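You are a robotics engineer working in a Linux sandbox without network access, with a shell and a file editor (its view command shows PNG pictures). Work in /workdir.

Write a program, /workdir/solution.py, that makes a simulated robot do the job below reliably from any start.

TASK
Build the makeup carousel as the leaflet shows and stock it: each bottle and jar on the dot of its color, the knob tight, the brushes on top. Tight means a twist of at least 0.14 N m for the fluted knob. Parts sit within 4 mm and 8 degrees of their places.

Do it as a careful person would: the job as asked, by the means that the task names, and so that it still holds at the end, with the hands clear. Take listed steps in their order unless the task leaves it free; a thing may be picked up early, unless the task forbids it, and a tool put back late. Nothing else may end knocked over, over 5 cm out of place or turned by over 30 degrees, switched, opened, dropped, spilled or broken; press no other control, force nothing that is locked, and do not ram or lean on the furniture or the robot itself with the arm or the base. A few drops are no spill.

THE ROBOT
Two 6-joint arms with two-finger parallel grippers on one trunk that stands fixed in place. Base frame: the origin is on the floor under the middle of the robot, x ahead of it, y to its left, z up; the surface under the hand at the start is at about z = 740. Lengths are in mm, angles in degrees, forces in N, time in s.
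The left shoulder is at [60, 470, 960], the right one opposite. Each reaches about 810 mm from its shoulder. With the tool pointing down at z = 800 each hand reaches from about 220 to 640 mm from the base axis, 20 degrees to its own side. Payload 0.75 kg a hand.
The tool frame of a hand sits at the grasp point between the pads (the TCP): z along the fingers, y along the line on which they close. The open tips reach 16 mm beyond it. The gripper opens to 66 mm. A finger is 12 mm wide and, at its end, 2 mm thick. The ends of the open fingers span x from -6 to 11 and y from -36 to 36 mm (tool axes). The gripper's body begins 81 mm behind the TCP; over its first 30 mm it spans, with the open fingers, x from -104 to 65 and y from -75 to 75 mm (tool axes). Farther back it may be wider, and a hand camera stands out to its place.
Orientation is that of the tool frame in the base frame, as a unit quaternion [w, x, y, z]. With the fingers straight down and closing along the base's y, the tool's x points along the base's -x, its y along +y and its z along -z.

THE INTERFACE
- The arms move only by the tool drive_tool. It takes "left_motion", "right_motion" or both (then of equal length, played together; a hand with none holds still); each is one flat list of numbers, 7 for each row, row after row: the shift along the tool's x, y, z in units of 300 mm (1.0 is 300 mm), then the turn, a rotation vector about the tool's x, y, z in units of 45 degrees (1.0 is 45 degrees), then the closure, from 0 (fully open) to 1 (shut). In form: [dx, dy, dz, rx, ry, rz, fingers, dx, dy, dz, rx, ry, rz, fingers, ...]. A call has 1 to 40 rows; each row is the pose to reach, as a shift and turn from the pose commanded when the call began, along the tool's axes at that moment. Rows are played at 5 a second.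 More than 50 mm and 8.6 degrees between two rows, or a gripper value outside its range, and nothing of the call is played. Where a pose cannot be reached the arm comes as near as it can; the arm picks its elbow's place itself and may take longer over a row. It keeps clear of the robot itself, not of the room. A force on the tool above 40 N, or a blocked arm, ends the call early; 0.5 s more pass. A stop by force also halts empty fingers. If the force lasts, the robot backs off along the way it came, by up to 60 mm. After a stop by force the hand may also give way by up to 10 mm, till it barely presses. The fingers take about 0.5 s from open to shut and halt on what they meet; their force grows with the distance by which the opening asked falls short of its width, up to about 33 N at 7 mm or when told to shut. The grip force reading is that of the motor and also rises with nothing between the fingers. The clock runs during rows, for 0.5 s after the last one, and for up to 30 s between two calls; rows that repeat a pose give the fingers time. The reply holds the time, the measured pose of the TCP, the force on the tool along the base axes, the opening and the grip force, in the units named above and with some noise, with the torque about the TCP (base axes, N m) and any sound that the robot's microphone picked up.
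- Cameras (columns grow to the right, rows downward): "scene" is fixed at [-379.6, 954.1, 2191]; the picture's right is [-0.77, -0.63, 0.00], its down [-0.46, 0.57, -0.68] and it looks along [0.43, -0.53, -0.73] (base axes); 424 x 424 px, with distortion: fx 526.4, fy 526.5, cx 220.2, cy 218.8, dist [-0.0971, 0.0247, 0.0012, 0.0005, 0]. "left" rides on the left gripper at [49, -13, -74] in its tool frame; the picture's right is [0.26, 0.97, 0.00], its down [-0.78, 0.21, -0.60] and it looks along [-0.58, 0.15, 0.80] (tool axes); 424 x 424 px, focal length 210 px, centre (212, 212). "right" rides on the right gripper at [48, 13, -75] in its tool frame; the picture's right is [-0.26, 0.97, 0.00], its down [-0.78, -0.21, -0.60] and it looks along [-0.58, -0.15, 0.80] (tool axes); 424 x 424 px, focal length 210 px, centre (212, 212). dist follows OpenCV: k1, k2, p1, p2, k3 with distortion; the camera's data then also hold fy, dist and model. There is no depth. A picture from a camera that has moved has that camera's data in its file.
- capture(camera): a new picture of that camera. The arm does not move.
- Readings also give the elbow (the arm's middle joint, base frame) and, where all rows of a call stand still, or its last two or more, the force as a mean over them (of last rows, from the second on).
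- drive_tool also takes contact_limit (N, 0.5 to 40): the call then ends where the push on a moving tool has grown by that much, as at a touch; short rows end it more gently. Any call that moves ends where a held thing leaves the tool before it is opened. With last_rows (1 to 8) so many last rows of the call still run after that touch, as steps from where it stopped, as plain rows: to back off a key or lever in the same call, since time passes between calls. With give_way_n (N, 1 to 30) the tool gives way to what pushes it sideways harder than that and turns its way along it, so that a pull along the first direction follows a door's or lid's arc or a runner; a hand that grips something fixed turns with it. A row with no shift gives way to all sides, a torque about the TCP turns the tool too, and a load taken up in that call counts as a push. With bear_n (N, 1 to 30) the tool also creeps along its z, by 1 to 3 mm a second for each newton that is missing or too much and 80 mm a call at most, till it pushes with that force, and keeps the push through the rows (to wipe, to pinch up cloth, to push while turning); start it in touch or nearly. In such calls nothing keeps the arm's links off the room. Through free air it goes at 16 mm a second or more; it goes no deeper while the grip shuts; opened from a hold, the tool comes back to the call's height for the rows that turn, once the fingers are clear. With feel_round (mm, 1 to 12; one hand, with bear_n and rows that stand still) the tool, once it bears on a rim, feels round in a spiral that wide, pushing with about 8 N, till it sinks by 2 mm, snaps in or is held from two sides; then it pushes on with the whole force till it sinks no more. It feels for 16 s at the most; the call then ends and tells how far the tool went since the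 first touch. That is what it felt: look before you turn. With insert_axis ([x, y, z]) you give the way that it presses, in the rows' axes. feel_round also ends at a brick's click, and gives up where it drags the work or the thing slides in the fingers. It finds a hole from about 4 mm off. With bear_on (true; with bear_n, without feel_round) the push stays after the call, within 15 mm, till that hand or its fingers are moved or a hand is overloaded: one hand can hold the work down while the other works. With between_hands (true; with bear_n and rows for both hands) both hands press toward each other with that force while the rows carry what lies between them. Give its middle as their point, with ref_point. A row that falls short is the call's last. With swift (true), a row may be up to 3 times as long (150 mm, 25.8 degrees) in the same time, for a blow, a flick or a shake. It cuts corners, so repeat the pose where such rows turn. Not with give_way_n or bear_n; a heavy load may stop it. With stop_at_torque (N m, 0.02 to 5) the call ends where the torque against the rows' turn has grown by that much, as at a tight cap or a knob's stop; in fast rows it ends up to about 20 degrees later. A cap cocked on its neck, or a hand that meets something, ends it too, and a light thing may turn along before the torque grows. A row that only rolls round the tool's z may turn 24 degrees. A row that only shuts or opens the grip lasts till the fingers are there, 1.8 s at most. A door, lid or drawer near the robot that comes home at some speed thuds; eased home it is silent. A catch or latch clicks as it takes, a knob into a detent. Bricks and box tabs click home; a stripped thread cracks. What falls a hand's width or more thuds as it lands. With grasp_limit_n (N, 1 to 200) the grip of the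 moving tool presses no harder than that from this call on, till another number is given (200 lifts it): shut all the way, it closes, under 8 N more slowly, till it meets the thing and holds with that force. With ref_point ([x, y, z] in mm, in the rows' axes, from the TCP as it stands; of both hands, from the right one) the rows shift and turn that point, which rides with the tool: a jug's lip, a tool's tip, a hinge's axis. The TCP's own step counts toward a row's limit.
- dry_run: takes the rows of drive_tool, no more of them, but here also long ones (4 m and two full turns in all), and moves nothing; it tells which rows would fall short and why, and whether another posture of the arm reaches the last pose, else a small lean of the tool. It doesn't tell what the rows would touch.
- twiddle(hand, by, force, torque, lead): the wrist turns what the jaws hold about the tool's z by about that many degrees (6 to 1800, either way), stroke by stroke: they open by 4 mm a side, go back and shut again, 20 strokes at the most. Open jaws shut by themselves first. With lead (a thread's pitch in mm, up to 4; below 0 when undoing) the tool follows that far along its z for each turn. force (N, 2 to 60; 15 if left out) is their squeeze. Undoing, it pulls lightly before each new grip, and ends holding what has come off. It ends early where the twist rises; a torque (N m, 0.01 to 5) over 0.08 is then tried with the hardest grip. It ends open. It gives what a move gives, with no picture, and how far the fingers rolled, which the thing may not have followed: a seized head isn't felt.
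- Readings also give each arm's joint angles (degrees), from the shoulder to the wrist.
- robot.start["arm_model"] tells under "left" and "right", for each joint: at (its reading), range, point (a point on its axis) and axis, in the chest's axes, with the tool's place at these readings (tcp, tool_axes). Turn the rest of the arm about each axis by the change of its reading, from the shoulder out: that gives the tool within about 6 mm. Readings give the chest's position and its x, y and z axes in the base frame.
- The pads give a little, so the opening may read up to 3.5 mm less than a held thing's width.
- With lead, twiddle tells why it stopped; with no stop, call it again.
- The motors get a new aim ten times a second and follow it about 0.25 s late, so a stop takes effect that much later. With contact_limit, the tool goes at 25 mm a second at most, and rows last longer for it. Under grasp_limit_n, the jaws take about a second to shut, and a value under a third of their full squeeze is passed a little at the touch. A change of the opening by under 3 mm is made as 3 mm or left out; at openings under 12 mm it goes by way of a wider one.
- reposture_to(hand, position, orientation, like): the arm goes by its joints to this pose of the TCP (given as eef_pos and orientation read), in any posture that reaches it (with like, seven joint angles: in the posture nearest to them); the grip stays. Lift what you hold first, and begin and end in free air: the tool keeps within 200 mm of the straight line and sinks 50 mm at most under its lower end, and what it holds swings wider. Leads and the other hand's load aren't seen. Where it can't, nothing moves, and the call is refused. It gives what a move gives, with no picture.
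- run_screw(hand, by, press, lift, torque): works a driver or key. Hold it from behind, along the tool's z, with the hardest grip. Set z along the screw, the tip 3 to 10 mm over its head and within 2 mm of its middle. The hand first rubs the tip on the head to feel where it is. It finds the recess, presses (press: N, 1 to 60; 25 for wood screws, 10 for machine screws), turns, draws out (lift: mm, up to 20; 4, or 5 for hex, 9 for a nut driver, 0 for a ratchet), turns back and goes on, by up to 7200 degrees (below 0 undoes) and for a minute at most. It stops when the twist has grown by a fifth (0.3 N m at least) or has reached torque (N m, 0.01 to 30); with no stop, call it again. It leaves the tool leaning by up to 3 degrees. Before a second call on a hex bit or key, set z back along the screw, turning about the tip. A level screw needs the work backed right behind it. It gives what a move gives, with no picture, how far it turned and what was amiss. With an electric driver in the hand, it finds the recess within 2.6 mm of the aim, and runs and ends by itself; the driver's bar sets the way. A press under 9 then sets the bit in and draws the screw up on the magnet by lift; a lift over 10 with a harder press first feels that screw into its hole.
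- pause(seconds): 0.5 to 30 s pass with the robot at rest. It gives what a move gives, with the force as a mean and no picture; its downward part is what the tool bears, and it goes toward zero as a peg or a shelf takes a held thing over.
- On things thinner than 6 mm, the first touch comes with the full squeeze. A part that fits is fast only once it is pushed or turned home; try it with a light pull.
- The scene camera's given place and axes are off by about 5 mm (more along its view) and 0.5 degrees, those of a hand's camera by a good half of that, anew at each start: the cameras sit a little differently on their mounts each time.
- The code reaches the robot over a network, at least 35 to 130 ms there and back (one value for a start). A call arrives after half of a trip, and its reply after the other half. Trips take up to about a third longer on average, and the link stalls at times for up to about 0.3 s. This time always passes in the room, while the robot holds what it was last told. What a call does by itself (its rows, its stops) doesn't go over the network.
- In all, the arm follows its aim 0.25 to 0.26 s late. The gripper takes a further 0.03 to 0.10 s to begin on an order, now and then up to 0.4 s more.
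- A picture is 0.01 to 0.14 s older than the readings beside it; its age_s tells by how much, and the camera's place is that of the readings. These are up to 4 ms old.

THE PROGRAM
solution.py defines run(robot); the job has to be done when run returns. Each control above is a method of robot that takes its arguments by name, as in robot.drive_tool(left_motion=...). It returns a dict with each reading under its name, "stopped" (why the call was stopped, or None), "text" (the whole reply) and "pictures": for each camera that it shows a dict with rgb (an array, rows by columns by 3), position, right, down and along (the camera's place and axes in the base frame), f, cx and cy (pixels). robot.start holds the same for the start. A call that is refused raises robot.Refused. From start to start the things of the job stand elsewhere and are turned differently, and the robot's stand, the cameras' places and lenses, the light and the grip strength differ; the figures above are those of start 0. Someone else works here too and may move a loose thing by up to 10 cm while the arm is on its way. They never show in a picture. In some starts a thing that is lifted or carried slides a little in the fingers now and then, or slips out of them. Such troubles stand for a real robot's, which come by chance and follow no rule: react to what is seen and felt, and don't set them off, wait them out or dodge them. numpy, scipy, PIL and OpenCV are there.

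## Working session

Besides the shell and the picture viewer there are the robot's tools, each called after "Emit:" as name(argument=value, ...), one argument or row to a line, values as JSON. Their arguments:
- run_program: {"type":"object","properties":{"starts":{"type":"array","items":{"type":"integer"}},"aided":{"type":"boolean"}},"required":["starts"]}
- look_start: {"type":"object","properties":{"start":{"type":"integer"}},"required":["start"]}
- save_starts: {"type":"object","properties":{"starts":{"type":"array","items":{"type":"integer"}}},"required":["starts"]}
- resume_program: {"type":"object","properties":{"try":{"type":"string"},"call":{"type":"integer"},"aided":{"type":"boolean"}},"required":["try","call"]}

Start 0 reads:
time: 0.0
left_eef_pos: [286.9, 28.7, 1073.7]
left_orientation: [-0.005, 0.003, 1.0, 0.008]
left_force: [0.5, 0.3, -0.4]
left_torque: [-0.07, -0.03, 0.0]
left_finger_gap: 65.9
left_grip_force: 0.1
left_joint angles: [62.8, 33.7, 0.0, 37.4, 0.1, 110.0, 62.5]
left_elbow: [159.0, 278.1, 1175.8]
right_eef_pos: [370.9, -284.7, 1052.0]
right_orientation: [-0.005, -0.001, 1.0, -0.004]
right_force: [-0.7, -0.4, -0.5]
right_torque: [0.0, 0.0, 0.0]
right_finger_gap: 65.9
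right_grip_force: 0.0
right_joint angles: [30.8, 1.0, 0.0, 90.5, -0.1, 89.4, 30.7]
right_elbow: [114.9, -436.9, 1259.0]
chest position: [-0.1, 0.2, 960.1]
chest axes: [[1.0, 0.0, 0.0], [0.0, 1.0, 0.0], [0.0, 0.0, 1.0]]
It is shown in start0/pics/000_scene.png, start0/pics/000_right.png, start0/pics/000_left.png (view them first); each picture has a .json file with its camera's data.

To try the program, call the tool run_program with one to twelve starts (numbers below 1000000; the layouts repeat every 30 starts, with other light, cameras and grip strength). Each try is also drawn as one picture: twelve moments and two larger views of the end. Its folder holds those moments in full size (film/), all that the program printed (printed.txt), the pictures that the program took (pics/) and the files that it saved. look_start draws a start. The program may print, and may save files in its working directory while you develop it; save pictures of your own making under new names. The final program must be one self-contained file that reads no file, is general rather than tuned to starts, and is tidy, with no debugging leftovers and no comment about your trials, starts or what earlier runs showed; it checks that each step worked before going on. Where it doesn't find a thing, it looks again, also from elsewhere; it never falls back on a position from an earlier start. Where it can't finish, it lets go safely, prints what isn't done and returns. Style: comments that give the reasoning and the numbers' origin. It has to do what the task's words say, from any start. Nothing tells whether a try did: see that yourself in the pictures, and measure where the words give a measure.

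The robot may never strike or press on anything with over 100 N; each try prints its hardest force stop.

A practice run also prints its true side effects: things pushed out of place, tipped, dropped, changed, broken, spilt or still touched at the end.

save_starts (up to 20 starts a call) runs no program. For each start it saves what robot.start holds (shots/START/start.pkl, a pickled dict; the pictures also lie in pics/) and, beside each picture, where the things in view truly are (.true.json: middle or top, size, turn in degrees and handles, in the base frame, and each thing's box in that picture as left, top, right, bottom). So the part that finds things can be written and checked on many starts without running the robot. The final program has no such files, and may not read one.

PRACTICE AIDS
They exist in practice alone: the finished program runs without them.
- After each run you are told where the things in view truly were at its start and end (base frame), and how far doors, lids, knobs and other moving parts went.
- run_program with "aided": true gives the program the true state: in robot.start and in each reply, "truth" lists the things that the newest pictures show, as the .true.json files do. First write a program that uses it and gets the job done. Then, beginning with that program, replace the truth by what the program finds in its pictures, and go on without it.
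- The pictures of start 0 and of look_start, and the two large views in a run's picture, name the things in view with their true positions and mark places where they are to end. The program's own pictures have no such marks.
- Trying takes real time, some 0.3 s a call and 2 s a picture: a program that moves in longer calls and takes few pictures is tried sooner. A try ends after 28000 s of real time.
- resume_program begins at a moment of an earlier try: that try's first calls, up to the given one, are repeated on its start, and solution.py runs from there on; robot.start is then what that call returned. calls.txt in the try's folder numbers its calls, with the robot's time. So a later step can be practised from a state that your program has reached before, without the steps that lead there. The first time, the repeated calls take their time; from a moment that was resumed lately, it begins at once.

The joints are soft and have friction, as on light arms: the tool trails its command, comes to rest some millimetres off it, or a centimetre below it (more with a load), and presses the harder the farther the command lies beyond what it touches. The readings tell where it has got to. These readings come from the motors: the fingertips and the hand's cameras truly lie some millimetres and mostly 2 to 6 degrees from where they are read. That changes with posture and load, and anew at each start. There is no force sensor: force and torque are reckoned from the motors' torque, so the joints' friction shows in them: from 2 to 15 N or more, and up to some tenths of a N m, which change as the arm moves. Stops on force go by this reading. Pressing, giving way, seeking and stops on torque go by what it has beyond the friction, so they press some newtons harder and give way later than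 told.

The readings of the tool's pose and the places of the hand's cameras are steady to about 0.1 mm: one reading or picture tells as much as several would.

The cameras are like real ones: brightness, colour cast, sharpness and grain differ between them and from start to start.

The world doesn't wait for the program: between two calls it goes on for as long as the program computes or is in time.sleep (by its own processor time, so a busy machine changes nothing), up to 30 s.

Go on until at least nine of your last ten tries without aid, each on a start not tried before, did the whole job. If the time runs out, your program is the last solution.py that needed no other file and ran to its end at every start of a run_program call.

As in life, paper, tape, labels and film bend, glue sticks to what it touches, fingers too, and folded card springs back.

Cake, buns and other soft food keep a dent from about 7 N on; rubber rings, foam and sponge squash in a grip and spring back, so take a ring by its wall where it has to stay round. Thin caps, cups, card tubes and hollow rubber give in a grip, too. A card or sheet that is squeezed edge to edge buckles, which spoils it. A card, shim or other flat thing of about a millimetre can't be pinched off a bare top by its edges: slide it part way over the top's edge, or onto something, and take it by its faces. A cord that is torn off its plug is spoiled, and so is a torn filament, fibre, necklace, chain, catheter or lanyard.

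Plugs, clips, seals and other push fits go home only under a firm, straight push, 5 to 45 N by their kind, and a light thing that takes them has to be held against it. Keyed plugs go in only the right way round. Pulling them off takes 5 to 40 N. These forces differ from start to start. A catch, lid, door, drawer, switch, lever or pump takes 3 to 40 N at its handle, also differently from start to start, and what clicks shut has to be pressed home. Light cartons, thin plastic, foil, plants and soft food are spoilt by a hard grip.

```bash
cd /workdir; ls -laR . | head -50; cat start0/pics/*.json; nproc; free -g; python3 -V; pip list 2>/dev/null
```

```text
.:
total 16
drwxr-xr-x  4 agent agent 4096 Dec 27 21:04 .
drwxr-xr-x 22 root  root  4096 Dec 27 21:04 ..
drwxr-xr-x  2 agent agent 4096 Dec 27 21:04 pics
drwxr-xr-x  3 agent agent 4096 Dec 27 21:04 start0

./pics:
total 8
drwxr-xr-x 2 agent agent 4096 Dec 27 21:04 .
drwxr-xr-x 4 agent agent 4096 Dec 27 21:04 ..

./start0:
total 12
drwxr-xr-x 3 agent agent 4096 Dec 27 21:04 .
drwxr-xr-x 4 agent agent 4096 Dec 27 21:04 ..
drwxr-xr-x 2 agent agent 4096 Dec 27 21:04 pics

./start0/pics:
total 760
drwxr-xr-x 2 agent agent   4096 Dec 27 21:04 .
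drwxr-xr-x 3 agent agent   4096 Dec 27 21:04 ..
-rw-r--r-- 1 agent agent    194 Jan  1  1970 000_left.json
-rw-r--r-- 1 agent agent 228360 Jan  1  1970 000_left.png
-rw-r--r-- 1 agent agent    199 Jan  1  1970 000_right.json
-rw-r--r-- 1 agent agent 258289 Jan  1  1970 000_right.png
-rw-r--r-- 1 agent agent    276 Jan  1  1970 000_scene.json
-rw-r--r-- 1 agent agent 264895 Jan  1  1970 000_scene.png
{"position": [237.9, 14.5, 1147.4], "right": [-0.2512, 0.9678, 0.0179], "down": [0.7822, 0.192, 0.5927], "along": [0.5701, 0.1628, -0.8052], "f": 210.2, "cx": 212.0, "cy": 212.0, "age_s": 0.034}{"position": [322.5, -271.7, 1126.7], "right": [0.2537, 0.9672, -0.0107], "down": [0.7821, -0.1987, 0.5906], "along": [0.5692, -0.1582, -0.8069], "f": 210.2, "cx": 212.0, "cy": 212.0, "age_s": 0.024}{"position": [-379.6, 954.1, 2191.0], "right": [-0.7746, -0.6324, 0.0], "down": [-0.4633, 0.5675, -0.6807], "along": [0.4305, -0.5273, -0.7325], "f": 526.4, "cx": 220.2, "cy": 218.8, "fy": 526.5, "dist": [-0.0971, 0.0247, 0.0012, 0.0005, 0], "model": "radial", "age_s": 0.091}2
               total        used        free      shared  buff/cache   available
Mem:               3           0           3           0           0           3
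Swap:              0           0           0
Python 3.13.15
```

View /workdir/start0/pics/000_scene.png

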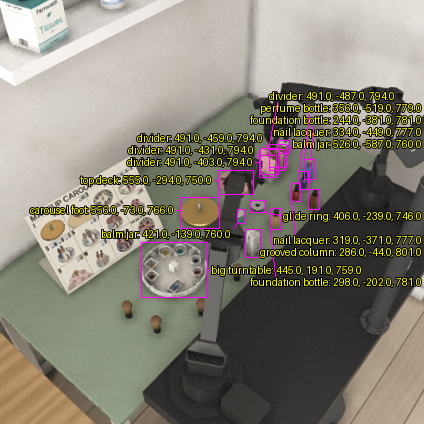

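View /workdir/start0/pics/000_right.png

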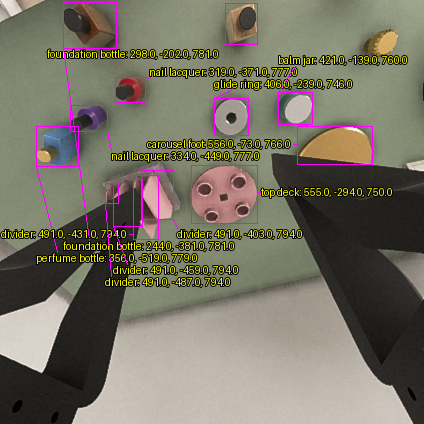

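View /workdir/start0/pics/000_left.png

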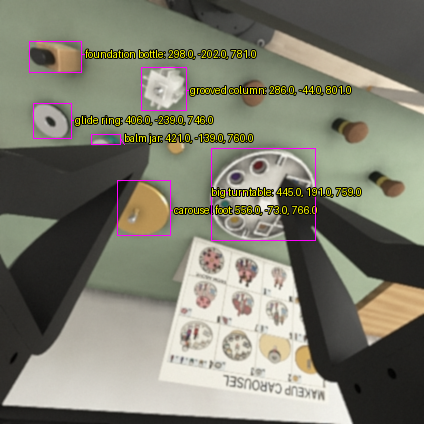

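Emit:
save_starts(
  starts=[0,1,2,3,4,5,6,7,8,9,10,11,12,13,14,15,16,17,18,19],
)

```text
shots/0: start.pkl, pics/000_scene.true.json, pics/000_right.true.json, pics/000_left.true.json
shots/1: start.pkl, pics/000_scene.true.json, pics/000_right.true.json, pics/000_left.true.json
shots/2: start.pkl, pics/000_scene.true.json, pics/000_right.true.json, pics/000_left.true.json
shots/3: start.pkl, pics/000_scene.true.json, pics/000_right.true.json, pics/000_left.true.json
shots/4: start.pkl, pics/000_scene.true.json, pics/000_right.true.json, pics/000_left.true.json
shots/5: start.pkl, pics/000_scene.true.json, pics/000_right.true.json, pics/000_left.true.json
shots/6: start.pkl, pics/000_scene.true.json, pics/000_right.true.json, pics/000_left.true.json
shots/7: start.pkl, pics/000_scene.true.json, pics/000_right.true.json, pics/000_left.true.json
shots/8: start.pkl, pics/000_scene.true.json, pics/000_right.true.json, pics/000_left.true.json
shots/9: start.pkl, pics/000_scene.true.json, pics/000_right.true.json, pics/000_left.true.json
shots/10: start.pkl, pics/000_scene.true.json, pics/000_right.true.json, pics/000_left.true.json
shots/11: start.pkl, pics/000_scene.true.json, pics/000_right.true.json, pics/000_left.true.json
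shots/12: start.pkl, pics/000_scene.true.json, pics/000_right.true.json, pics/000_left.true.json
shots/13: start.pkl, pics/000_scene.true.json, pics/000_right.true.json, pics/000_left.true.json
shots/14: start.pkl, pics/000_scene.true.json, pics/000_right.true.json, pics/000_left.true.json
shots/15: start.pkl, pics/000_scene.true.json, pics/000_right.true.json, pics/000_left.true.json
shots/16: start.pkl, pics/000_scene.true.json, pics/000_right.true.json, pics/000_left.true.json
shots/17: start.pkl, pics/000_scene.true.json, pics/000_right.true.json, pics/000_left.true.json
shots/18: start.pkl, pics/000_scene.true.json, pics/000_right.true.json, pics/000_left.true.json
shots/19: start.pkl, pics/000_scene.true.json, pics/000_right.true.json, pics/000_left.true.json
```

Emit:
look_start(
  start=1,
)

```text
time: 0.0
left_eef_pos: [340.8, 91.4, 1036.6]
left_orientation: [-0.004, 0.002, 1.0, 0.007]
left_force: [0.0, 0.0, -0.1]
left_torque: [0.01, -0.01, 0.0]
left_finger_gap: 65.9
left_grip_force: 0.1
left_joint angles: [53.5, 23.9, 0.0, 61.1, 0.0, 96.0, 53.2]
left_elbow: [165.1, 329.0, 1210.0]
right_eef_pos: [313.3, -164.1, 1067.3]
right_orientation: [-0.004, -0.002, 1.0, -0.006]
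right_force: [0.1, -0.8, 0.1]
right_torque: [0.03, -0.03, -0.01]
right_finger_gap: 65.9
right_grip_force: 0.0
right_joint angles: [50.4, 8.0, 0.0, 78.5, -0.1, 94.4, 50.2]
right_elbow: [124.1, -392.1, 1249.0]
chest position: [-0.1, 0.0, 960.1]
chest axes: [[1.0, 0.0, 0.0], [0.0, 1.0, 0.0], [0.0, 0.0, 1.0]]
pictures: runs/002_start1/pics/000_scene.png, runs/002_start1/pics/000_right.png, runs/002_start1/pics/000_left.png
```

```bash
cd /workdir; cat shots/0/pics/000_scene.true.json; echo; cat shots/0/pics/000_left.true.json; echo; cat shots/0/pics/000_right.true.json; ls shots/0 shots/0/pics; python3 -c "
import pickle
d=pickle.load(open('shots/0/start.pkl','rb'))
for k,v in d.items():
    if k!='pictures': print(k,v)
for k,v in d['pictures'].items(): print(k,{a:b for a,b in v.items() if a!='rgb'})
"; python3 -c "import cv2,scipy,numpy,PIL;print(cv2.__version__,scipy.__version__,numpy.__version__,PIL.__version__)"; python3 -c "import matplotlib"; python3 -c "import torch";python3 -c "import sklearn"; which gcc g++ cc
```

```text
{"time_s": 0.0, "things": [{"name": "carousel foot", "centre": [556.0, -73.0, 766.0], "size": [150.0, 150.0, 52.0], "yaw": -91.0, "tilt": 0, "foot_top_z": [740.0, 792.0], "box": [180, 197, 219, 228]}, {"name": "glide ring", "centre": [406.0, -239.0, 746.0], "size": [56.0, 56.0, 12.0], "yaw": -111.0, "tilt": 0, "foot_top_z": [740.0, 752.0], "box": [250, 200, 265, 212]}, {"name": "big turntable", "centre": [445.0, 191.0, 759.0], "size": [226.0, 226.0, 38.0], "yaw": -89.0, "tilt": 0, "foot_top_z": [740.0, 778.0], "box": [141, 242, 207, 297]}, {"name": "nail lacquer", "centre": [319.0, -371.0, 777.0], "size": [30.0, 30.0, 74.0], "yaw": -127.0, "tilt": 0, "foot_top_z": [740.0, 814.0], "box": [291, 183, 300, 201]}, {"name": "nail lacquer", "centre": [334.0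, -449.0, 777.0], "size": [30.0, 30.0, 74.0], "yaw": 37.0, "tilt": 0, "foot_top_z": [740.0, 814.0], "box": [299, 171, 308, 189]}, {"name": "balm jar", "centre": [421.0, -139.0, 760.0], "size": [41.0, 41.0, 40.0], "yaw": 176.0, "tilt": 0, "foot_top_z": [740.0, 780.0], "box": [237, 209, 244, 223]}, {"name": "balm jar", "centre": [526.0, -587.0, 760.0], "size": [41.0, 41.0, 40.0], "yaw": 145.0, "tilt": 0, "foot_top_z": [740.0, 780.0], "box": [278, 140, 289, 153]}, {"name": "foundation bottle", "centre": [298.0, -202.0, 781.0], "size": [28.0, 28.0, 83.0], "yaw": 89.0, "tilt": 0, "foot_top_z": [740.0, 823.0], "box": [270, 208, 281, 229]}, {"name": "foundation bottle", "centre": [244.0, -381.0, 781.0], "size": [28.0, 28.0, 83.0], "yaw": -79.0, "tilt": 0, "foot_top_z": [740.0, 823.0], "box": [308, 189, 319, 209]}, {"name": "perfume bottle", "centre": [356.0, -519.0, 779.0], "size": [46.0, 24.0, 79.0], "yaw": -39.0, "tilt": 0, "foot_top_z": [740.0, 819.0], "box": [304, 159, 314, 179]}, {"name": "grooved column", "centre": [286.0, -44.0, 801.0], "size": [46.0, 46.0, 122.0], "yaw": -9.0, "tilt": 0, "foot_top_z": [740.0, 862.0], "box": [245, 229, 260, 257]}, {"name": "divider", "centre": [491.0, -403.0, 794.0], "size": [88.0, 4.0, 100.0], "yaw": 0.0, "tilt": 0, "foot_top_z": [744.0, 844.0], "box": [259, 155, 276, 177]}, {"name": "divider", "centre": [491.0, -431.0, 794.0], "size": [88.0, 4.0, 100.0], "yaw": 180.0, "tilt": 0, "foot_top_z": [744.0, 844.0], "box": [260, 148, 278, 174]}, {"name": "divider", "centre": [491.0, -459.0, 794.0], "size": [88.0, 4.0, 100.0], "yaw": 0.0, "tilt": 0, "foot_top_z": [744.0, 844.0], "box": [269, 149, 284, 170]}, {"name": "divider", "centre": [491.0, -487.0, 794.0], "size": [88.0, 4.0, 100.0], "yaw": 180.0, "tilt": 0, "foot_top_z": [744.0, 844.0], "box":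 [269, 144, 286, 167]}, {"name": "top deck", "centre": [555.0, -294.0, 750.0], "size": [140.0, 140.0, 20.0], "yaw": 174.0, "tilt": 0, "foot_top_z": [740.0, 760.0], "box": [218, 170, 253, 194]}]}
{"time_s": 0.0, "things": [{"name": "carousel foot", "centre": [556.0, -73.0, 766.0], "size": [150.0, 150.0, 52.0], "yaw": -91.0, "tilt": 0, "foot_top_z": [740.0, 792.0], "box": [117, 180, 170, 235]}, {"name": "glide ring", "centre": [406.0, -239.0, 746.0], "size": [56.0, 56.0, 12.0], "yaw": -111.0, "tilt": 0, "foot_top_z": [740.0, 752.0], "box": [33, 103, 71, 138]}, {"name": "big turntable", "centre": [445.0, 191.0, 759.0], "size": [226.0, 226.0, 38.0], "yaw": -89.0, "tilt": 0, "foot_top_z": [740.0, 778.0], "box": [211, 148, 315, 240]}, {"name": "nail lacquer", "centre": [319.0, -371.0, 777.0], "size": [30.0, 30.0, 74.0], "yaw": -127.0, "tilt": 0, "foot_top_z": [740.0, 814.0]}, {"name": "nail lacquer", "centre": [334.0, -449.0, 777.0], "size": [30.0, 30.0, 74.0], "yaw": 37.0, "tilt": 0, "foot_top_z": [740.0, 814.0]}, {"name": "balm jar", "centre": [421.0, -139.0, 760.0], "size": [41.0, 41.0, 40.0], "yaw": 176.0, "tilt": 0, "foot_top_z": [740.0, 780.0], "box": [91, 134, 120, 144]}, {"name": "balm jar", "centre": [526.0, -587.0, 760.0], "size": [41.0, 41.0, 40.0], "yaw": 145.0, "tilt": 0, "foot_top_z": [740.0, 780.0]}, {"name": "foundation bottle", "centre": [298.0, -202.0, 781.0], "size": [28.0, 28.0, 83.0], "yaw": 89.0, "tilt": 0, "foot_top_z": [740.0, 823.0], "box": [29, 41, 81, 72]}, {"name": "foundation bottle", "centre": [244.0, -381.0, 781.0], "size": [28.0, 28.0, 83.0], "yaw": -79.0, "tilt": 0, "foot_top_z": [740.0, 823.0]}, {"name": "perfume bottle", "centre": [356.0, -519.0, 779.0], "size": [46.0, 24.0, 79.0], "yaw": -39.0, "tilt": 0, "foot_top_z": [740.0, 819.0]}, {"name":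 "grooved column", "centre": [286.0, -44.0, 801.0], "size": [46.0, 46.0, 122.0], "yaw": -9.0, "tilt": 0, "foot_top_z": [740.0, 862.0], "box": [141, 67, 186, 110]}, {"name": "divider", "centre": [491.0, -403.0, 794.0], "size": [88.0, 4.0, 100.0], "yaw": 0.0, "tilt": 0, "foot_top_z": [744.0, 844.0]}, {"name": "divider", "centre": [491.0, -431.0, 794.0], "size": [88.0, 4.0, 100.0], "yaw": 180.0, "tilt": 0, "foot_top_z": [744.0, 844.0]}, {"name": "divider", "centre": [491.0, -459.0, 794.0], "size": [88.0, 4.0, 100.0], "yaw": 0.0, "tilt": 0, "foot_top_z": [744.0, 844.0]}, {"name": "divider", "centre": [491.0, -487.0, 794.0], "size": [88.0, 4.0, 100.0], "yaw": 180.0, "tilt": 0, "foot_top_z": [744.0, 844.0]}, {"name": "top deck", "centre": [555.0, -294.0, 750.0], "size": [140.0, 140.0, 20.0], "yaw": 174.0, "tilt": 0, "foot_top_z": [740.0, 760.0]}]}
{"time_s": 0.0, "things": [{"name": "carousel foot", "centre": [556.0, -73.0, 766.0], "size": [150.0, 150.0, 52.0], "yaw": -91.0, "tilt": 0, "foot_top_z": [740.0, 792.0], "box": [297, 126, 372, 164]}, {"name": "glide ring", "centre": [406.0, -239.0, 746.0], "size": [56.0, 56.0, 12.0], "yaw": -111.0, "tilt": 0, "foot_top_z": [740.0, 752.0], "box": [214, 98, 248, 135]}, {"name": "big turntable", "centre": [445.0, 191.0, 759.0], "size": [226.0, 226.0, 38.0], "yaw": -89.0, "tilt": 0, "foot_top_z": [740.0, 778.0]}, {"name": "nail lacquer", "centre": [319.0, -371.0, 777.0], "size": [30.0, 30.0, 74.0], "yaw": -127.0, "tilt": 0, "foot_top_z": [740.0, 814.0], "box": [115, 77, 145, 102]}, {"name": "nail lacquer", "centre": [334.0, -449.0, 777.0], "size": [30.0, 30.0, 74.0], "yaw": 37.0, "tilt": 0, "foot_top_z": [740.0, 814.0], "box": [70, 105, 107, 131]}, {"name": "balm jar", "centre": [421.0, -139.0, 760.0], "size": [41.0, 41.0, 40.0], "yaw":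 176.0, "tilt": 0, "foot_top_z": [740.0, 780.0], "box": [278, 92, 312, 124]}, {"name": "balm jar", "centre": [526.0, -587.0, 760.0], "size": [41.0, 41.0, 40.0], "yaw": 145.0, "tilt": 0, "foot_top_z": [740.0, 780.0]}, {"name": "foundation bottle", "centre": [298.0, -202.0, 781.0], "size": [28.0, 28.0, 83.0], "yaw": 89.0, "tilt": 0, "foot_top_z": [740.0, 823.0], "box": [225, 3, 257, 44]}, {"name": "foundation bottle", "centre": [244.0, -381.0, 781.0], "size": [28.0, 28.0, 83.0], "yaw": -79.0, "tilt": 0, "foot_top_z": [740.0, 823.0], "box": [63, 2, 116, 48]}, {"name": "perfume bottle", "centre": [356.0, -519.0, 779.0], "size": [46.0, 24.0, 79.0], "yaw": -39.0, "tilt": 0, "foot_top_z": [740.0, 819.0], "box": [36, 126, 78, 166]}, {"name": "grooved column", "centre": [286.0, -44.0, 801.0], "size": [46.0, 46.0, 122.0], "yaw": -9.0, "tilt": 0, "foot_top_z": [740.0, 862.0]}, {"name": "divider", "centre": [491.0, -403.0, 794.0], "size": [88.0, 4.0, 100.0], "yaw": 0.0, "tilt": 0, "foot_top_z": [744.0, 844.0], "box": [141, 170, 173, 219]}, {"name": "divider", "centre": [491.0, -431.0, 794.0], "size": [88.0, 4.0, 100.0], "yaw": 180.0, "tilt": 0, "foot_top_z": [744.0, 844.0], "box": [133, 175, 158, 239]}, {"name": "divider", "centre": [491.0, -459.0, 794.0], "size": [88.0, 4.0, 100.0], "yaw": 0.0, "tilt": 0, "foot_top_z": [744.0, 844.0], "box": [113, 179, 142, 226]}, {"name": "divider", "centre": [491.0, -487.0, 794.0], "size": [88.0, 4.0, 100.0], "yaw": 180.0, "tilt": 0, "foot_top_z": [744.0, 844.0], "box": [105, 183, 118, 203]}, {"name": "top deck", "centre": [555.0, -294.0, 750.0], "size": [140.0, 140.0, 20.0], "yaw": 174.0, "tilt": 0, "foot_top_z": [740.0, 760.0], "box": [191, 165, 257, 223]}]}shots/0:
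pics
start.pkl

shots/0/pics:
000_left.json
000_left.png
000_left.true.json
000_right.json
000_right.png
000_right.true.json
000_scene.json
000_scene.png
000_scene.true.json
stopped None
text time: 0.0
left_eef_pos: [286.9, 28.7, 1073.7]
left_orientation: [-0.005, 0.003, 1.0, 0.008]
left_force: [0.5, 0.3, -0.4]
left_torque: [-0.07, -0.03, 0.0]
left_finger_gap: 65.9
left_grip_force: 0.1
left_joint angles: [62.8, 33.7, 0.0, 37.4, 0.1, 110.0, 62.5]
left_elbow: [159.0, 278.1, 1175.8]
right_eef_pos: [370.9, -284.7, 1052.0]
right_orientation: [-0.005, -0.001, 1.0, -0.004]
right_force: [-0.7, -0.4, -0.5]
right_torque: [0.0, 0.0, 0.0]
right_finger_gap: 65.9
right_grip_force: 0.0
right_joint angles: [30.8, 1.0, 0.0, 90.5, -0.1, 89.4, 30.7]
right_elbow: [114.9, -436.9, 1259.0]
chest position: [-0.1, 0.2, 960.1]
chest axes: [[1.0, 0.0, 0.0], [0.0, 1.0, 0.0], [0.0, 0.0, 1.0]]
time 0.0
left_eef_pos [286.9, 28.7, 1073.7]
left_orientation [-0.005, 0.003, 1.0, 0.008]
left_force [0.5, 0.3, -0.4]
left_torque [-0.07, -0.03, 0.0]
left_finger_gap 65.9
left_grip_force 0.1
left_joint angles [62.8, 33.7, 0.0, 37.4, 0.1, 110.0, 62.5]
left_elbow [159.0, 278.1, 1175.8]
right_eef_pos [370.9, -284.7, 1052.0]
right_orientation [-0.005, -0.001, 1.0, -0.004]
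right_force [-0.7, -0.4, -0.5]
right_torque [0.0, 0.0, 0.0]
right_finger_gap 65.9
right_grip_force 0.0
right_joint angles [30.8, 1.0, 0.0, 90.5, -0.1, 89.4, 30.7]
right_elbow [114.9, -436.9, 1259.0]
chest position [-0.1, 0.2, 960.1]
chest axes [[1.0, 0.0, 0.0], [0.0, 1.0, 0.0], [0.0, 0.0, 1.0]]
arm_model {'left': {'at': [62.76, 33.74, 0.0, 37.36, 0.13, 109.97, 62.48], 'range': [[-175.0, 175.0], [-104.0, 70.0], [0.0, 0.0], [2.0, 178.0], [-175.0, 175.0], [-105.0, 126.0], [-175.0, 175.0]], 'point': [[60.0, 470.0, -48.1], [60.0, 470.0, 0.0], [60.0, 470.0, 0.0], [158.9, 277.8, 216.4], [245.5, 109.6, 281.1], [288.9, 25.4, 313.5], [287.7, 27.1, 208.8]], 'axis': [[0.0, 0.0, -1.0], [0.8891, 0.4577, 0.0], [0.0, 0.0, 0.0], [0.8891, 0.4577, 0.0], [-0.433, 0.8412, -0.3238], [0.8894, 0.457, -0.0022], [0.0106, -0.0158, 0.9998]], 'slides': [False, False, False, False, False, False, False], 'tcp': [286.8, 28.6, 113.8], 'tool_axes': [[-0.9999, 0.0048, 0.0099], [0.005, 0.9999, 0.0157], [-0.0098, 0.0158, -0.9998]]}, 'right': {'at': [30.84, 0.95, 0.0, 90.46, -0.09, 89.4, 30.67], 'range': [[-175.0, 175.0], [-104.0, 70.0], [0.0, 0.0], [2.0, 178.0], [-175.0, 175.0], [-105.0, 126.0], [-175.0, 175.0]], 'point': [[60.0, -470.0, -48.0], [60.0, -470.0, 0.0], [60.0, -470.0, 0.0], [115.4, -436.9, 299.0], [287.1, -334.4, 294.0], [372.9, -283.2, 291.6], [371.7, -284.1, 186.8]], 'axis': [[0.0, 0.0, 1.0], [-0.5126, 0.8586, 0.0], [0.0, 0.0, 0.0], [-0.5126, 0.8586, 0.0], [0.8583, 0.5125, -0.0246], [-0.5127, 0.8586, -0.0016], [-0.0113, -0.0086, -0.9999]], 'slides': [False, False, False, False, False, False, False], 'tcp': [370.7, -284.9, 91.9], 'tool_axes': [[-0.9999, -0.0022, 0.0106], [-0.0023, 1.0, -0.0086], [-0.0105, -0.0086, -0.9999]]}}
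scene {'position': array([-379.6,  954.1, 2191. ]), 'right': array([-0.7746, -0.6324,  0.    ]), 'down': array([-0.4633,  0.5675, -0.6807]), 'along': array([ 0.4305, -0.5273, -0.7325]), 'f': 526.4, 'cx': 220.2, 'cy': 218.8, 'fy': 526.5, 'dist': array([-0.0971,  0.0247,  0.0012,  0.0005,  0.    ]), 'model': 'radial', 'age_s': 0.091}
right {'position': array([ 322.5, -271.7, 1126.7]), 'right': array([ 0.2537,  0.9672, -0.0107]), 'down': array([ 0.7821, -0.1987,  0.5906]), 'along': array([ 0.5692, -0.1582, -0.8069]), 'f': 210.2, 'cx': 212.0, 'cy': 212.0, 'age_s': 0.024}
left {'position': array([ 237.9,   14.5, 1147.4]), 'right': array([-0.2512,  0.9678,  0.0179]), 'down': array([0.7822, 0.192 , 0.5927]), 'along': array([ 0.5701,  0.1628, -0.8052]), 'f': 210.2, 'cx': 212.0, 'cy': 212.0, 'age_s': 0.034}
4.12.0 1.16.1 2.3.5 12.3.0Traceback (most recent call last):
  File "<string>", line 1, in <module>
    import matplotlib
ModuleNotFoundError: No module named 'matplotlib'
Traceback (most recent call last):
  File "<string>", line 1, in <module>
    import torch
ModuleNotFoundError: No module named 'torch'
Traceback (most recent call last):
  File "<string>", line 1, in <module>
    import sklearn
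ModuleNotFoundError: No module named 'sklearn'
which: no gcc in (/usr/local/sbin:/usr/local/bin:/usr/sbin:/usr/bin:/sbin:/bin)
which: no g++ in (/usr/local/sbin:/usr/local/bin:/usr/sbin:/usr/bin:/sbin:/bin)
which: no cc in (/usr/local/sbin:/usr/local/bin:/usr/sbin:/usr/bin:/sbin:/bin)
```

Emit:
save_starts(
  starts=[20,21,22,23,24,25,26,27,28,29],
)

```text
shots/20: start.pkl, pics/000_scene.true.json, pics/000_right.true.json, pics/000_left.true.json
shots/21: start.pkl, pics/000_scene.true.json, pics/000_right.true.json, pics/000_left.true.json
shots/22: start.pkl, pics/000_scene.true.json, pics/000_right.true.json, pics/000_left.true.json
shots/23: start.pkl, pics/000_scene.true.json, pics/000_right.true.json, pics/000_left.true.json
shots/24: start.pkl, pics/000_scene.true.json, pics/000_right.true.json, pics/000_left.true.json
shots/25: start.pkl, pics/000_scene.true.json, pics/000_right.true.json, pics/000_left.true.json
shots/26: start.pkl, pics/000_scene.true.json, pics/000_right.true.json, pics/000_left.true.json
shots/27: start.pkl, pics/000_scene.true.json, pics/000_right.true.json, pics/000_left.true.json
shots/28: start.pkl, pics/000_scene.true.json, pics/000_right.true.json, pics/000_left.true.json
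shots/29: start.pkl, pics/000_scene.true.json, pics/000_right.true.json, pics/000_left.true.json
```

```bash
cd /workdir; mkdir -p tools v; cat > tools/mont.py <<'E'
import sys,cv2,numpy as np
def mont(files,out,cols=3,scale=1.0,labels=None):
    ims=[]
    for i,f in enumerate(files):
        im=cv2.imread(f) if isinstance(f,str) else f
        im=cv2.resize(im,None,fx=scale,fy=scale,interpolation=cv2.INTER_CUBIC)
        lab=labels[i] if labels else (f.split('/')[-1] if isinstance(f,str) else '')
        cv2.putText(im,str(lab),(4,14),0,0.5,(0,255,255),1)
        ims.append(im)
    h=max(i.shape[0] for i in ims);w=max(i.shape[1] for i in ims)
    rows=(len(ims)+cols-1)//cols
    M=np.zeros((rows*h,cols*w,3),np.uint8)
    for i,im in enumerate(ims): M[i//cols*h:i//cols*h+im.shape[0],i%cols*w:i%cols*w+im.shape[1]]=im
    cv2.imwrite(out,M)
if __name__=='__main__':
    mont(sys.argv[4:],sys.argv[1],int(sys.argv[2]),float(sys.argv[3]))
E
python3 tools/mont.py v/a.png 3 1.4 shots/{0,1}/pics/000_{scene,left,right}.png
python3 - <<'E'
import json
for s in range(30):
    d=json.load(open(f'/workdir/shots/{s}/pics/000_scene.true.json'))
    print(s,' | '.join(f"{t['name'][:8]} {t['centre'][0]:.0f},{t['centre'][1]:.0f}" + (f" y{t['yaw']:.0f}" if 'div' in t['name'] else '') for t in d['things']))
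E
```

```text
0 carousel 556,-73 | glide ri 406,-239 | big turn 445,191 | nail lac 319,-371 | nail lac 334,-449 | balm jar 421,-139 | balm jar 526,-587 | foundati 298,-202 | foundati 244,-381 | perfume  356,-519 | grooved  286,-44 | divider 491,-403 y0 | divider 491,-431 y180 | divider 491,-459 y0 | divider 491,-487 y180 | top deck 555,-294
1 carousel 383,127 | glide ri 528,137 | big turn 410,494 | nail lac 311,-6 | nail lac 276,-254 | balm jar 237,240 | balm jar 304,-84 | foundati 212,-78 | foundati 205,-319 | perfume  325,-192 | grooved  509,251 | divider 460,-234 y-25 | divider 449,-259 y155 | divider 437,-285 y-25 | divider 425,-310 y155 | top deck 563,-79
2 carousel 576,60 | glide ri 323,60 | big turn 503,411 | nail lac 408,-98 | nail lac 393,-407 | balm jar 512,-84 | balm jar 451,-457 | foundati 370,-326 | foundati 292,-42 | perfume  645,-383 | grooved  394,132 | divider 541,-303 y0 | divider 541,-331 y180 | divider 541,-359 y0 | divider 541,-387 y180 | top deck 674,-161
3 carousel 396,32 | glide ri 212,-146 | big turn 439,253 | nail lac 423,-485 | nail lac 385,-288 | balm jar 352,-118 | balm jar 247,-40 | foundati 428,-92 | foundati 388,-197 | perfume  516,-491 | grooved  209,247 | divider 582,-317 y-32 | divider 567,-340 y148 | divider 552,-364 y-32 | divider 537,-388 y148 | top deck 565,-159
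4 carousel 497,-5 | glide ri 313,-165 | big turn 513,223 | nail lac 420,-165 | nail lac 413,-414 | balm jar 323,79 | balm jar 310,-345 | foundati 533,-133 | perfume  444,-296 | grooved  322,181 | divider 628,-381 y16 | divider 635,-408 y-164 | divider 643,-435 y16 | divider 650,-462 y-164 | top deck 659,-221 | kabuki b 437,391
5 carousel 512,113 | glide ri 359,166 | big turn 466,489 | nail lac 252,-96 | nail lac 316,-9 | balm jar 387,-29 | balm jar 258,67 | foundati 376,-289 | foundati 305,-282 | perfume  313,-187 | grooved  500,284 | divider 504,-212 y-28 | divider 491,-237 y152 | divider 477,-262 y-28 | divider 464,-286 y152 | top deck 590,-75
6 carousel 423,30 | glide ri 266,-159 | big turn 443,306 | nail lac 306,-89 | nail lac 250,-335 | balm jar 387,-95 | balm jar 273,-235 | foundati 631,-398 | foundati 355,-162 | perfume  427,-272 | grooved  238,77 | divider 523,-309 y7 | divider 527,-337 y-173 | divider 530,-364 y7 | divider 534,-392 y-173 | top deck 549,-161
7 carousel 425,47 | glide ri 399,-121 | big turn 465,392 | nail lac 244,-393 | nail lac 373,-419 | balm jar 278,-216 | balm jar 277,-53 | foundati 467,-453 | foundati 572,151 | perfume  398,-243 | grooved  254,163 | divider 468,-303 y-3 | divider 467,-331 y177 | divider 465,-359 y-3 | divider 464,-387 y177 | top deck 569,-159
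8 carousel 607,108 | glide ri 368,-98 | big turn 581,392 | nail lac 448,5 | nail lac 550,-39 | balm jar 494,-407 | balm jar 344,-257 | foundati 481,-174 | foundati 474,-272 | perfume  401,-187 | grooved  376,153 | divider 636,-326 y4 | divider 638,-354 y-176 | divider 640,-382 y4 | divider 642,-410 y-176 | top deck 670,-194
9 carousel 425,112 | glide ri 313,-64 | big turn 473,438 | nail lac 370,-200 | nail lac 266,-310 | balm jar 425,-51 | balm jar 514,-346 | foundati 398,-415 | foundati 575,186 | perfume  253,-222 | grooved  304,268 | divider 491,-203 y0 | divider 491,-231 y-180 | divider 491,-259 y0 | divider 491,-287 y-180 | top deck 636,-34
10 carousel 517,90 | glide ri 363,-23 | big turn 456,349 | nail lac 273,182 | nail lac 369,-101 | balm jar 253,58 | balm jar 410,-286 | foundati 437,-187 | foundati 261,-216 | perfume  363,-196 | grooved  351,175 | divider 512,-291 y33 | divider 527,-314 y-147 | divider 542,-338 y33 | divider 557,-361 y-147 | top deck 620,-131
11 carousel 465,92 | glide ri 325,12 | big turn 447,437 | nail lac 383,-132 | nail lac 296,-333 | balm jar 394,235 | balm jar 399,-200 | foundati 290,-225 | foundati 312,201 | perfume  424,-344 | grooved  326,277 | divider 556,-231 y-21 | divider 546,-258 y159 | divider 536,-284 y-21 | divider 526,-310 y159 | top deck 523,-101
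12 carousel 418,81 | glide ri 241,-57 | big turn 473,314 | nail lac 335,-270 | nail lac 379,-110 | balm jar 340,-200 | balm jar 344,-404 | foundati 459,-389 | foundati 463,-65 | perfume  406,-487 | grooved  272,49 | divider 577,-319 y28 | divider 591,-344 y-152 | divider 604,-369 y28 | divider 617,-393 y-152 | top deck 603,-156
13 carousel 449,133 | glide ri 334,-60 | big turn 446,420 | nail lac 250,78 | nail lac 270,-253 | balm jar 633,98 | balm jar 379,-140 | foundati 398,-311 | foundati 309,65 | perfume  401,-205 | grooved  254,271 | divider 572,-234 y-18 | divider 564,-261 y162 | divider 555,-288 y-18 | divider 546,-314 y162 | top deck 537,-80
14 carousel 499,75 | glide ri 326,-133 | big turn 463,308 | nail lac 291,-57 | nail lac 561,-400 | balm jar 642,75 | balm jar 405,-262 | foundati 331,-380 | foundati 308,44 | perfume  313,-281 | grooved  417,485 | divider 545,-253 y1 | divider 545,-281 y-179 | divider 546,-309 y1 | divider 546,-337 y-179 | top deck 584,-115
15 carousel 498,78 | glide ri 565,-169 | big turn 448,323 | nail lac 290,-178 | nail lac 415,-428 | balm jar 415,-494 | balm jar 331,-331 | foundati 328,-402 | foundati 395,-350 | perfume  316,90 | grooved  275,164 | divider 608,-299 y-18 | divider 600,-325 y162 | divider 591,-352 y-18 | divider 583,-379 y162 | top deck 431,-159
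16 carousel 495,176 | glide ri 385,-61 | big turn 450,412 | nail lac 386,-238 | nail lac 381,-171 | balm jar 327,123 | balm jar 463,-68 | foundati 263,102 | foundati 446,-155 | perfume  385,-366 | grooved  353,202 | divider 534,-252 y-34 | divider 519,-275 y146 | divider 503,-298 y-34 | divider 488,-321 y146 | top deck 629,-20
17 carousel 396,140 | glide ri 218,62 | big turn 404,535 | nail lac 290,-18 | nail lac 463,-379 | balm jar 226,-202 | balm jar 203,-333 | foundati 261,-106 | foundati 297,254 | perfume  364,-366 | grooved  205,214 | divider 448,-201 y4 | divider 450,-229 y-176 | divider 452,-257 y4 | divider 454,-285 y-176 | top deck 483,-57
18 carousel 491,51 | glide ri 422,-166 | big turn 475,293 | nail lac 566,-441 | nail lac 625,-389 | balm jar 478,-83 | balm jar 311,2 | foundati 394,-269 | foundati 306,-259 | perfume  612,-306 | grooved  267,158 | divider 491,-303 y0 | divider 491,-331 y-180 | divider 491,-359 y0 | divider 491,-387 y-180 | top deck 622,-162
19 carousel 538,103 | glide ri 318,-80 | big turn 516,376 | nail lac 335,-413 | nail lac 397,-163 | balm jar 359,61 | balm jar 302,-177 | foundati 355,-296 | foundati 383,171 | perfume  499,-341 | grooved  311,304 | divider 634,-278 y-19 | divider 625,-304 y161 | divider 616,-331 y-19 | divider 607,-357 y161 | top deck 605,-116
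20 carousel 499,155 | glide ri 308,22 | big turn 512,414 | nail lac 471,-283 | nail lac 417,-211 | balm jar 657,114 | balm jar 338,-200 | foundati 317,-119 | foundati 403,-93 | perfume  379,-342 | grooved  323,264 | divider 565,-246 y9 | divider 570,-273 y-171 | divider 574,-301 y9 | divider 579,-329 y-171 | top deck 532,-77
21 carousel 543,269 | glide ri 356,161 | big turn 511,544 | nail lac 392,-26 | nail lac 340,-400 | balm jar 548,96 | balm jar 313,-231 | foundati 381,-229 | foundati 433,-380 | perfume  378,-95 | grooved  310,329 | divider 545,-235 y31 | divider 559,-259 y-149 | divider 574,-283 y31 | divider 588,-308 y-149 | top deck 581,-48
22 carousel 532,119 | glide ri 324,-85 | big turn 509,450 | nail lac 560,-59 | nail lac 436,-73 | balm jar 383,106 | balm jar 315,-367 | foundati 492,-122 | foundati 329,-210 | perfume  454,-317 | grooved  336,190 | divider 559,-281 y19 | divider 568,-308 y-161 | divider 577,-334 y19 | divider 586,-360 y-161 | top deck 679,-107
23 carousel 522,45 | glide ri 282,-47 | big turn 444,355 | nail lac 427,-121 | nail lac 370,-352 | balm jar 391,-477 | balm jar 331,-255 | foundati 238,-256 | foundati 285,19 | perfume  448,-377 | grooved  257,96 | divider 582,-315 y-15 | divider 574,-342 y165 | divider 567,-369 y-15 | divider 560,-396 y165 | top deck 543,-176
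24 carousel 396,90 | glide ri 256,-40 | big turn 423,337 | nail lac 277,-268 | nail lac 570,-351 | balm jar 251,70 | balm jar 253,-168 | foundati 279,-378 | foundati 507,42 | perfume  223,-396 | grooved  236,230 | divider 437,-256 y1 | divider 438,-284 y-179 | divider 438,-312 y1 | divider 439,-340 y-179 | top deck 441,-135
25 carousel 450,112 | glide ri 267,64 | big turn 404,418 | nail lac 389,-158 | nail lac 396,-77 | balm jar 439,-413 | balm jar 422,-216 | foundati 225,-78 | foundati 311,-121 | perfume  290,-386 | grooved  286,166 | divider 568,-310 y-23 | divider 557,-336 y157 | divider 546,-362 y-23 | divider 536,-388 y157 | top deck 566,-82
26 carousel 508,69 | glide ri 334,-43 | big turn 493,329 | nail lac 336,45 | nail lac 431,-425 | balm jar 646,-16 | balm jar 329,-361 | foundati 442,-201 | foundati 406,-263 | perfume  410,-89 | grooved  293,209 | divider 566,-294 y6 | divider 569,-322 y-174 | divider 571,-350 y6 | divider 574,-377 y-174 | top deck 582,-141
27 carousel 501,115 | glide ri 296,-70 | big turn 457,419 | nail lac 243,-187 | nail lac 493,-444 | balm jar 391,-18 | balm jar 297,-368 | foundati 415,-324 | foundati 383,-157 | perfume  343,66 | grooved  243,230 | divider 565,-261 y-15 | divider 557,-288 y165 | divider 550,-315 y-15 | divider 542,-342 y165 | top deck 585,-90
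28 carousel 527,46 | glide ri 341,24 | big turn 513,398 | nail lac 299,-474 | nail lac 419,-138 | balm jar 313,-84 | balm jar 522,-494 | foundati 511,-163 | foundati 406,-72 | perfume  308,-331 | grooved  310,207 | divider 543,-322 y4 | divider 545,-350 y-176 | divider 546,-378 y4 | divider 548,-406 y-176 | top deck 680,-145
29 carousel 446,-60 | glide ri 275,-149 | big turn 466,354 | nail lac 408,59 | nail lac 325,-293 | balm jar 601,-49 | balm jar 393,-572 | foundati 457,-534 | foundati 353,-188 | perfume  386,-483 | grooved  323,36 | divider 602,-380 y0 | divider 603,-408 y-180 | divider 603,-436 y0 | divider 603,-464 y-180 | top deck 488,-238
```

View /workdir/v/a.png

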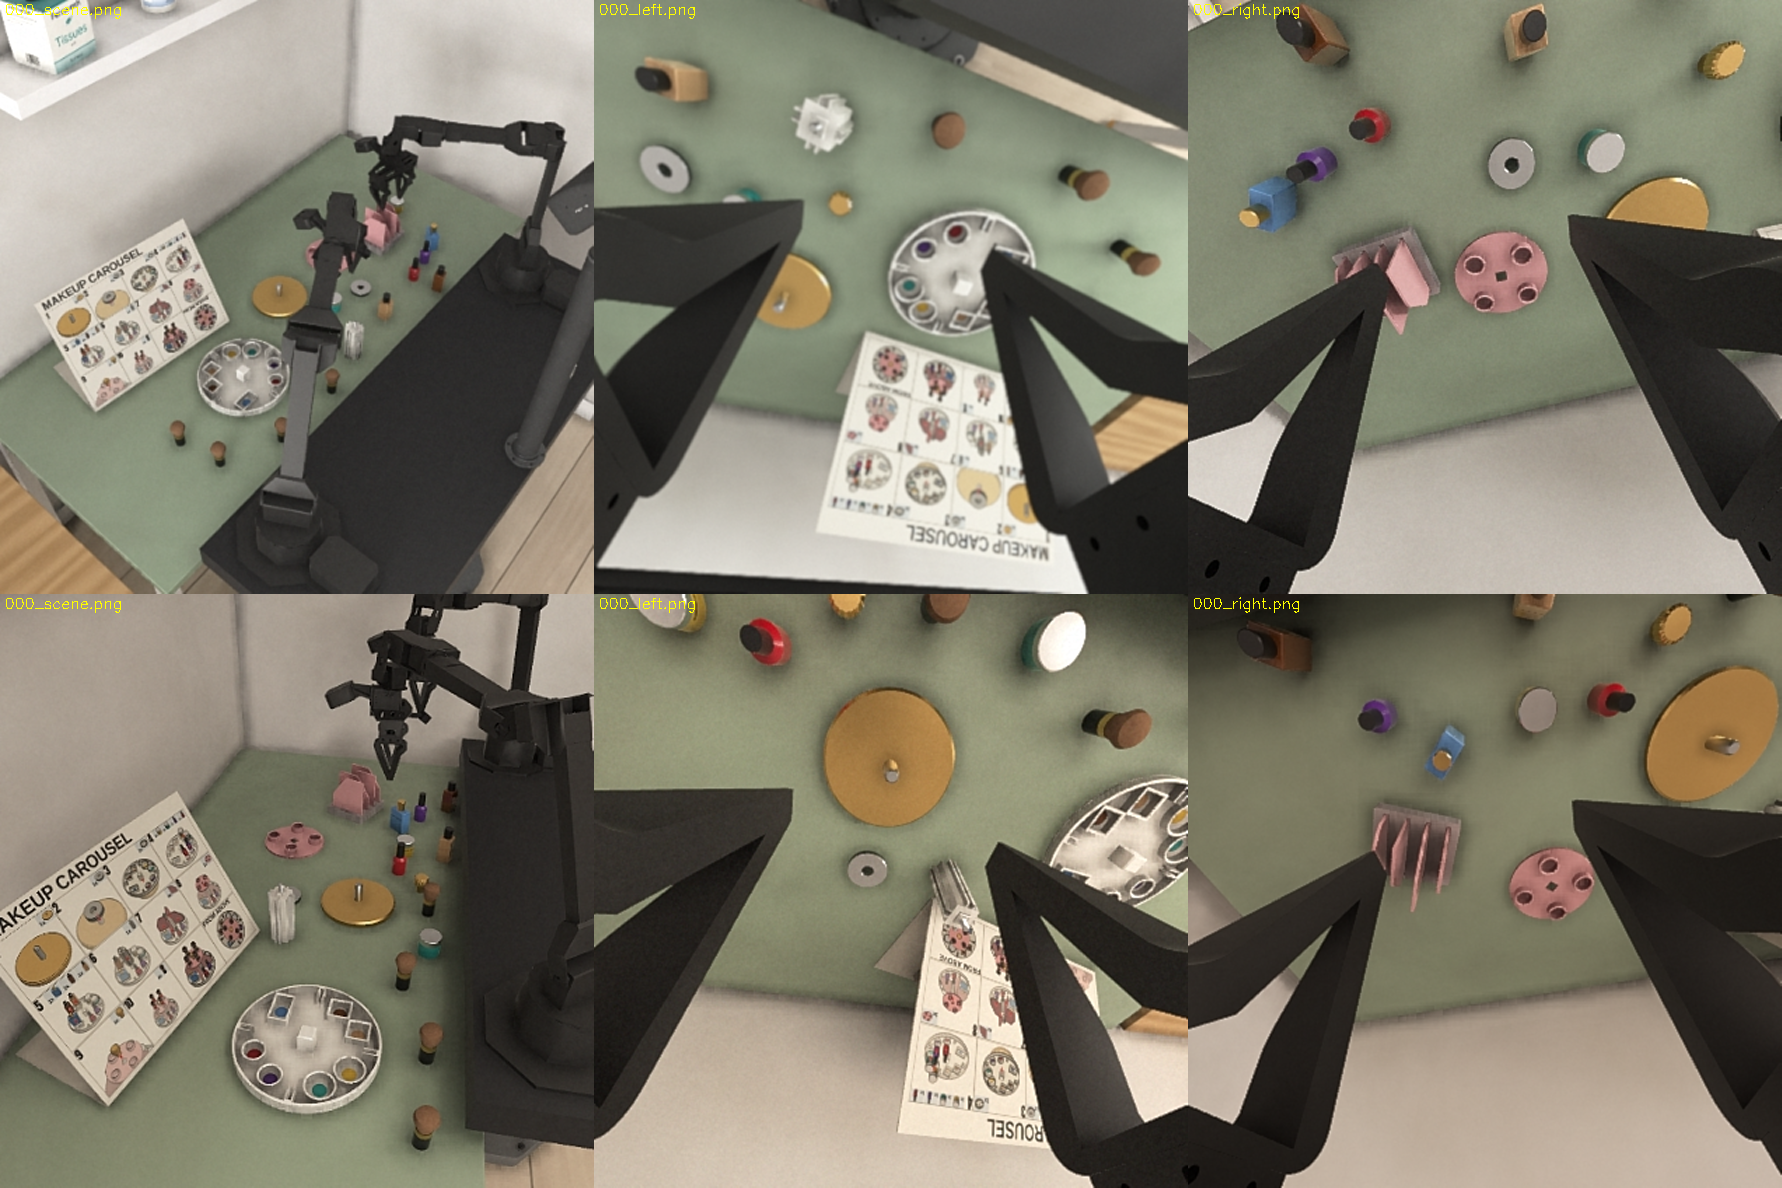

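```bash
cd /workdir; python3 tools/mont.py v/a.png 3 1.4 runs/002_start1/pics/000_{scene,left,right}.png; python3 tools/mont.py v/b.png 5 0.85 shots/{2,3,4,5,6,7,8,9,10,11,12,13,14,15,16}/pics/000_scene.png; python3 - <<'E'
import json
names={}
for s in range(30):
    for c in ['scene','left','right']:
        d=json.load(open(f'/workdir/shots/{s}/pics/000_{c}.true.json'))
        for t in d['things']:
            names.setdefault(t['name'],set()).add((tuple(t['size']),tuple(t.get('foot_top_z',())),tuple(sorted(t.keys()))))
        if set(d.keys())!={'time_s','things'}: print(d.keys())
for k,v in names.items(): print(k,set((a,b) for a,b,c in v),set(x for a,b,c in v for x in c))
E
```

```text
carousel foot {((150.0, 150.0, 52.0), (740.0, 792.0))} {'yaw', 'tilt', 'foot_top_z', 'box', 'size', 'name', 'centre'}
glide ring {((56.0, 56.0, 12.0), (740.0, 752.0))} {'yaw', 'tilt', 'foot_top_z', 'box', 'size', 'name', 'centre'}
big turntable {((226.0, 226.0, 38.0), (740.0, 778.0))} {'yaw', 'tilt', 'foot_top_z', 'box', 'size', 'name', 'centre'}
nail lacquer {((30.0, 30.0, 74.0), (740.0, 814.0))} {'yaw', 'tilt', 'foot_top_z', 'box', 'size', 'name', 'centre'}
balm jar {((41.0, 41.0, 40.0), (740.0, 780.0))} {'yaw', 'tilt', 'foot_top_z', 'box', 'size', 'name', 'centre'}
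foundation bottle {((28.0, 28.0, 83.0), (740.0, 823.0))} {'yaw', 'tilt', 'foot_top_z', 'box', 'size', 'name', 'centre'}
perfume bottle {((46.0, 24.0, 79.0), (740.0, 819.0))} {'yaw', 'tilt', 'foot_top_z', 'box', 'size', 'name', 'centre'}
grooved column {((46.0, 46.0, 122.0), (740.0, 862.0))} {'yaw', 'tilt', 'foot_top_z', 'box', 'size', 'name', 'centre'}
divider {((88.0, 4.0, 100.0), (744.0, 844.0))} {'yaw', 'tilt', 'foot_top_z', 'box', 'size', 'name', 'centre'}
top deck {((140.0, 140.0, 20.0), (740.0, 760.0))} {'yaw', 'tilt', 'foot_top_z', 'box', 'size', 'name', 'centre'}
kabuki brush {((35.0, 35.0, 71.0), (740.0, 811.0))} {'yaw', 'tilt', 'foot_top_z', 'box', 'size', 'name', 'centre'}
```

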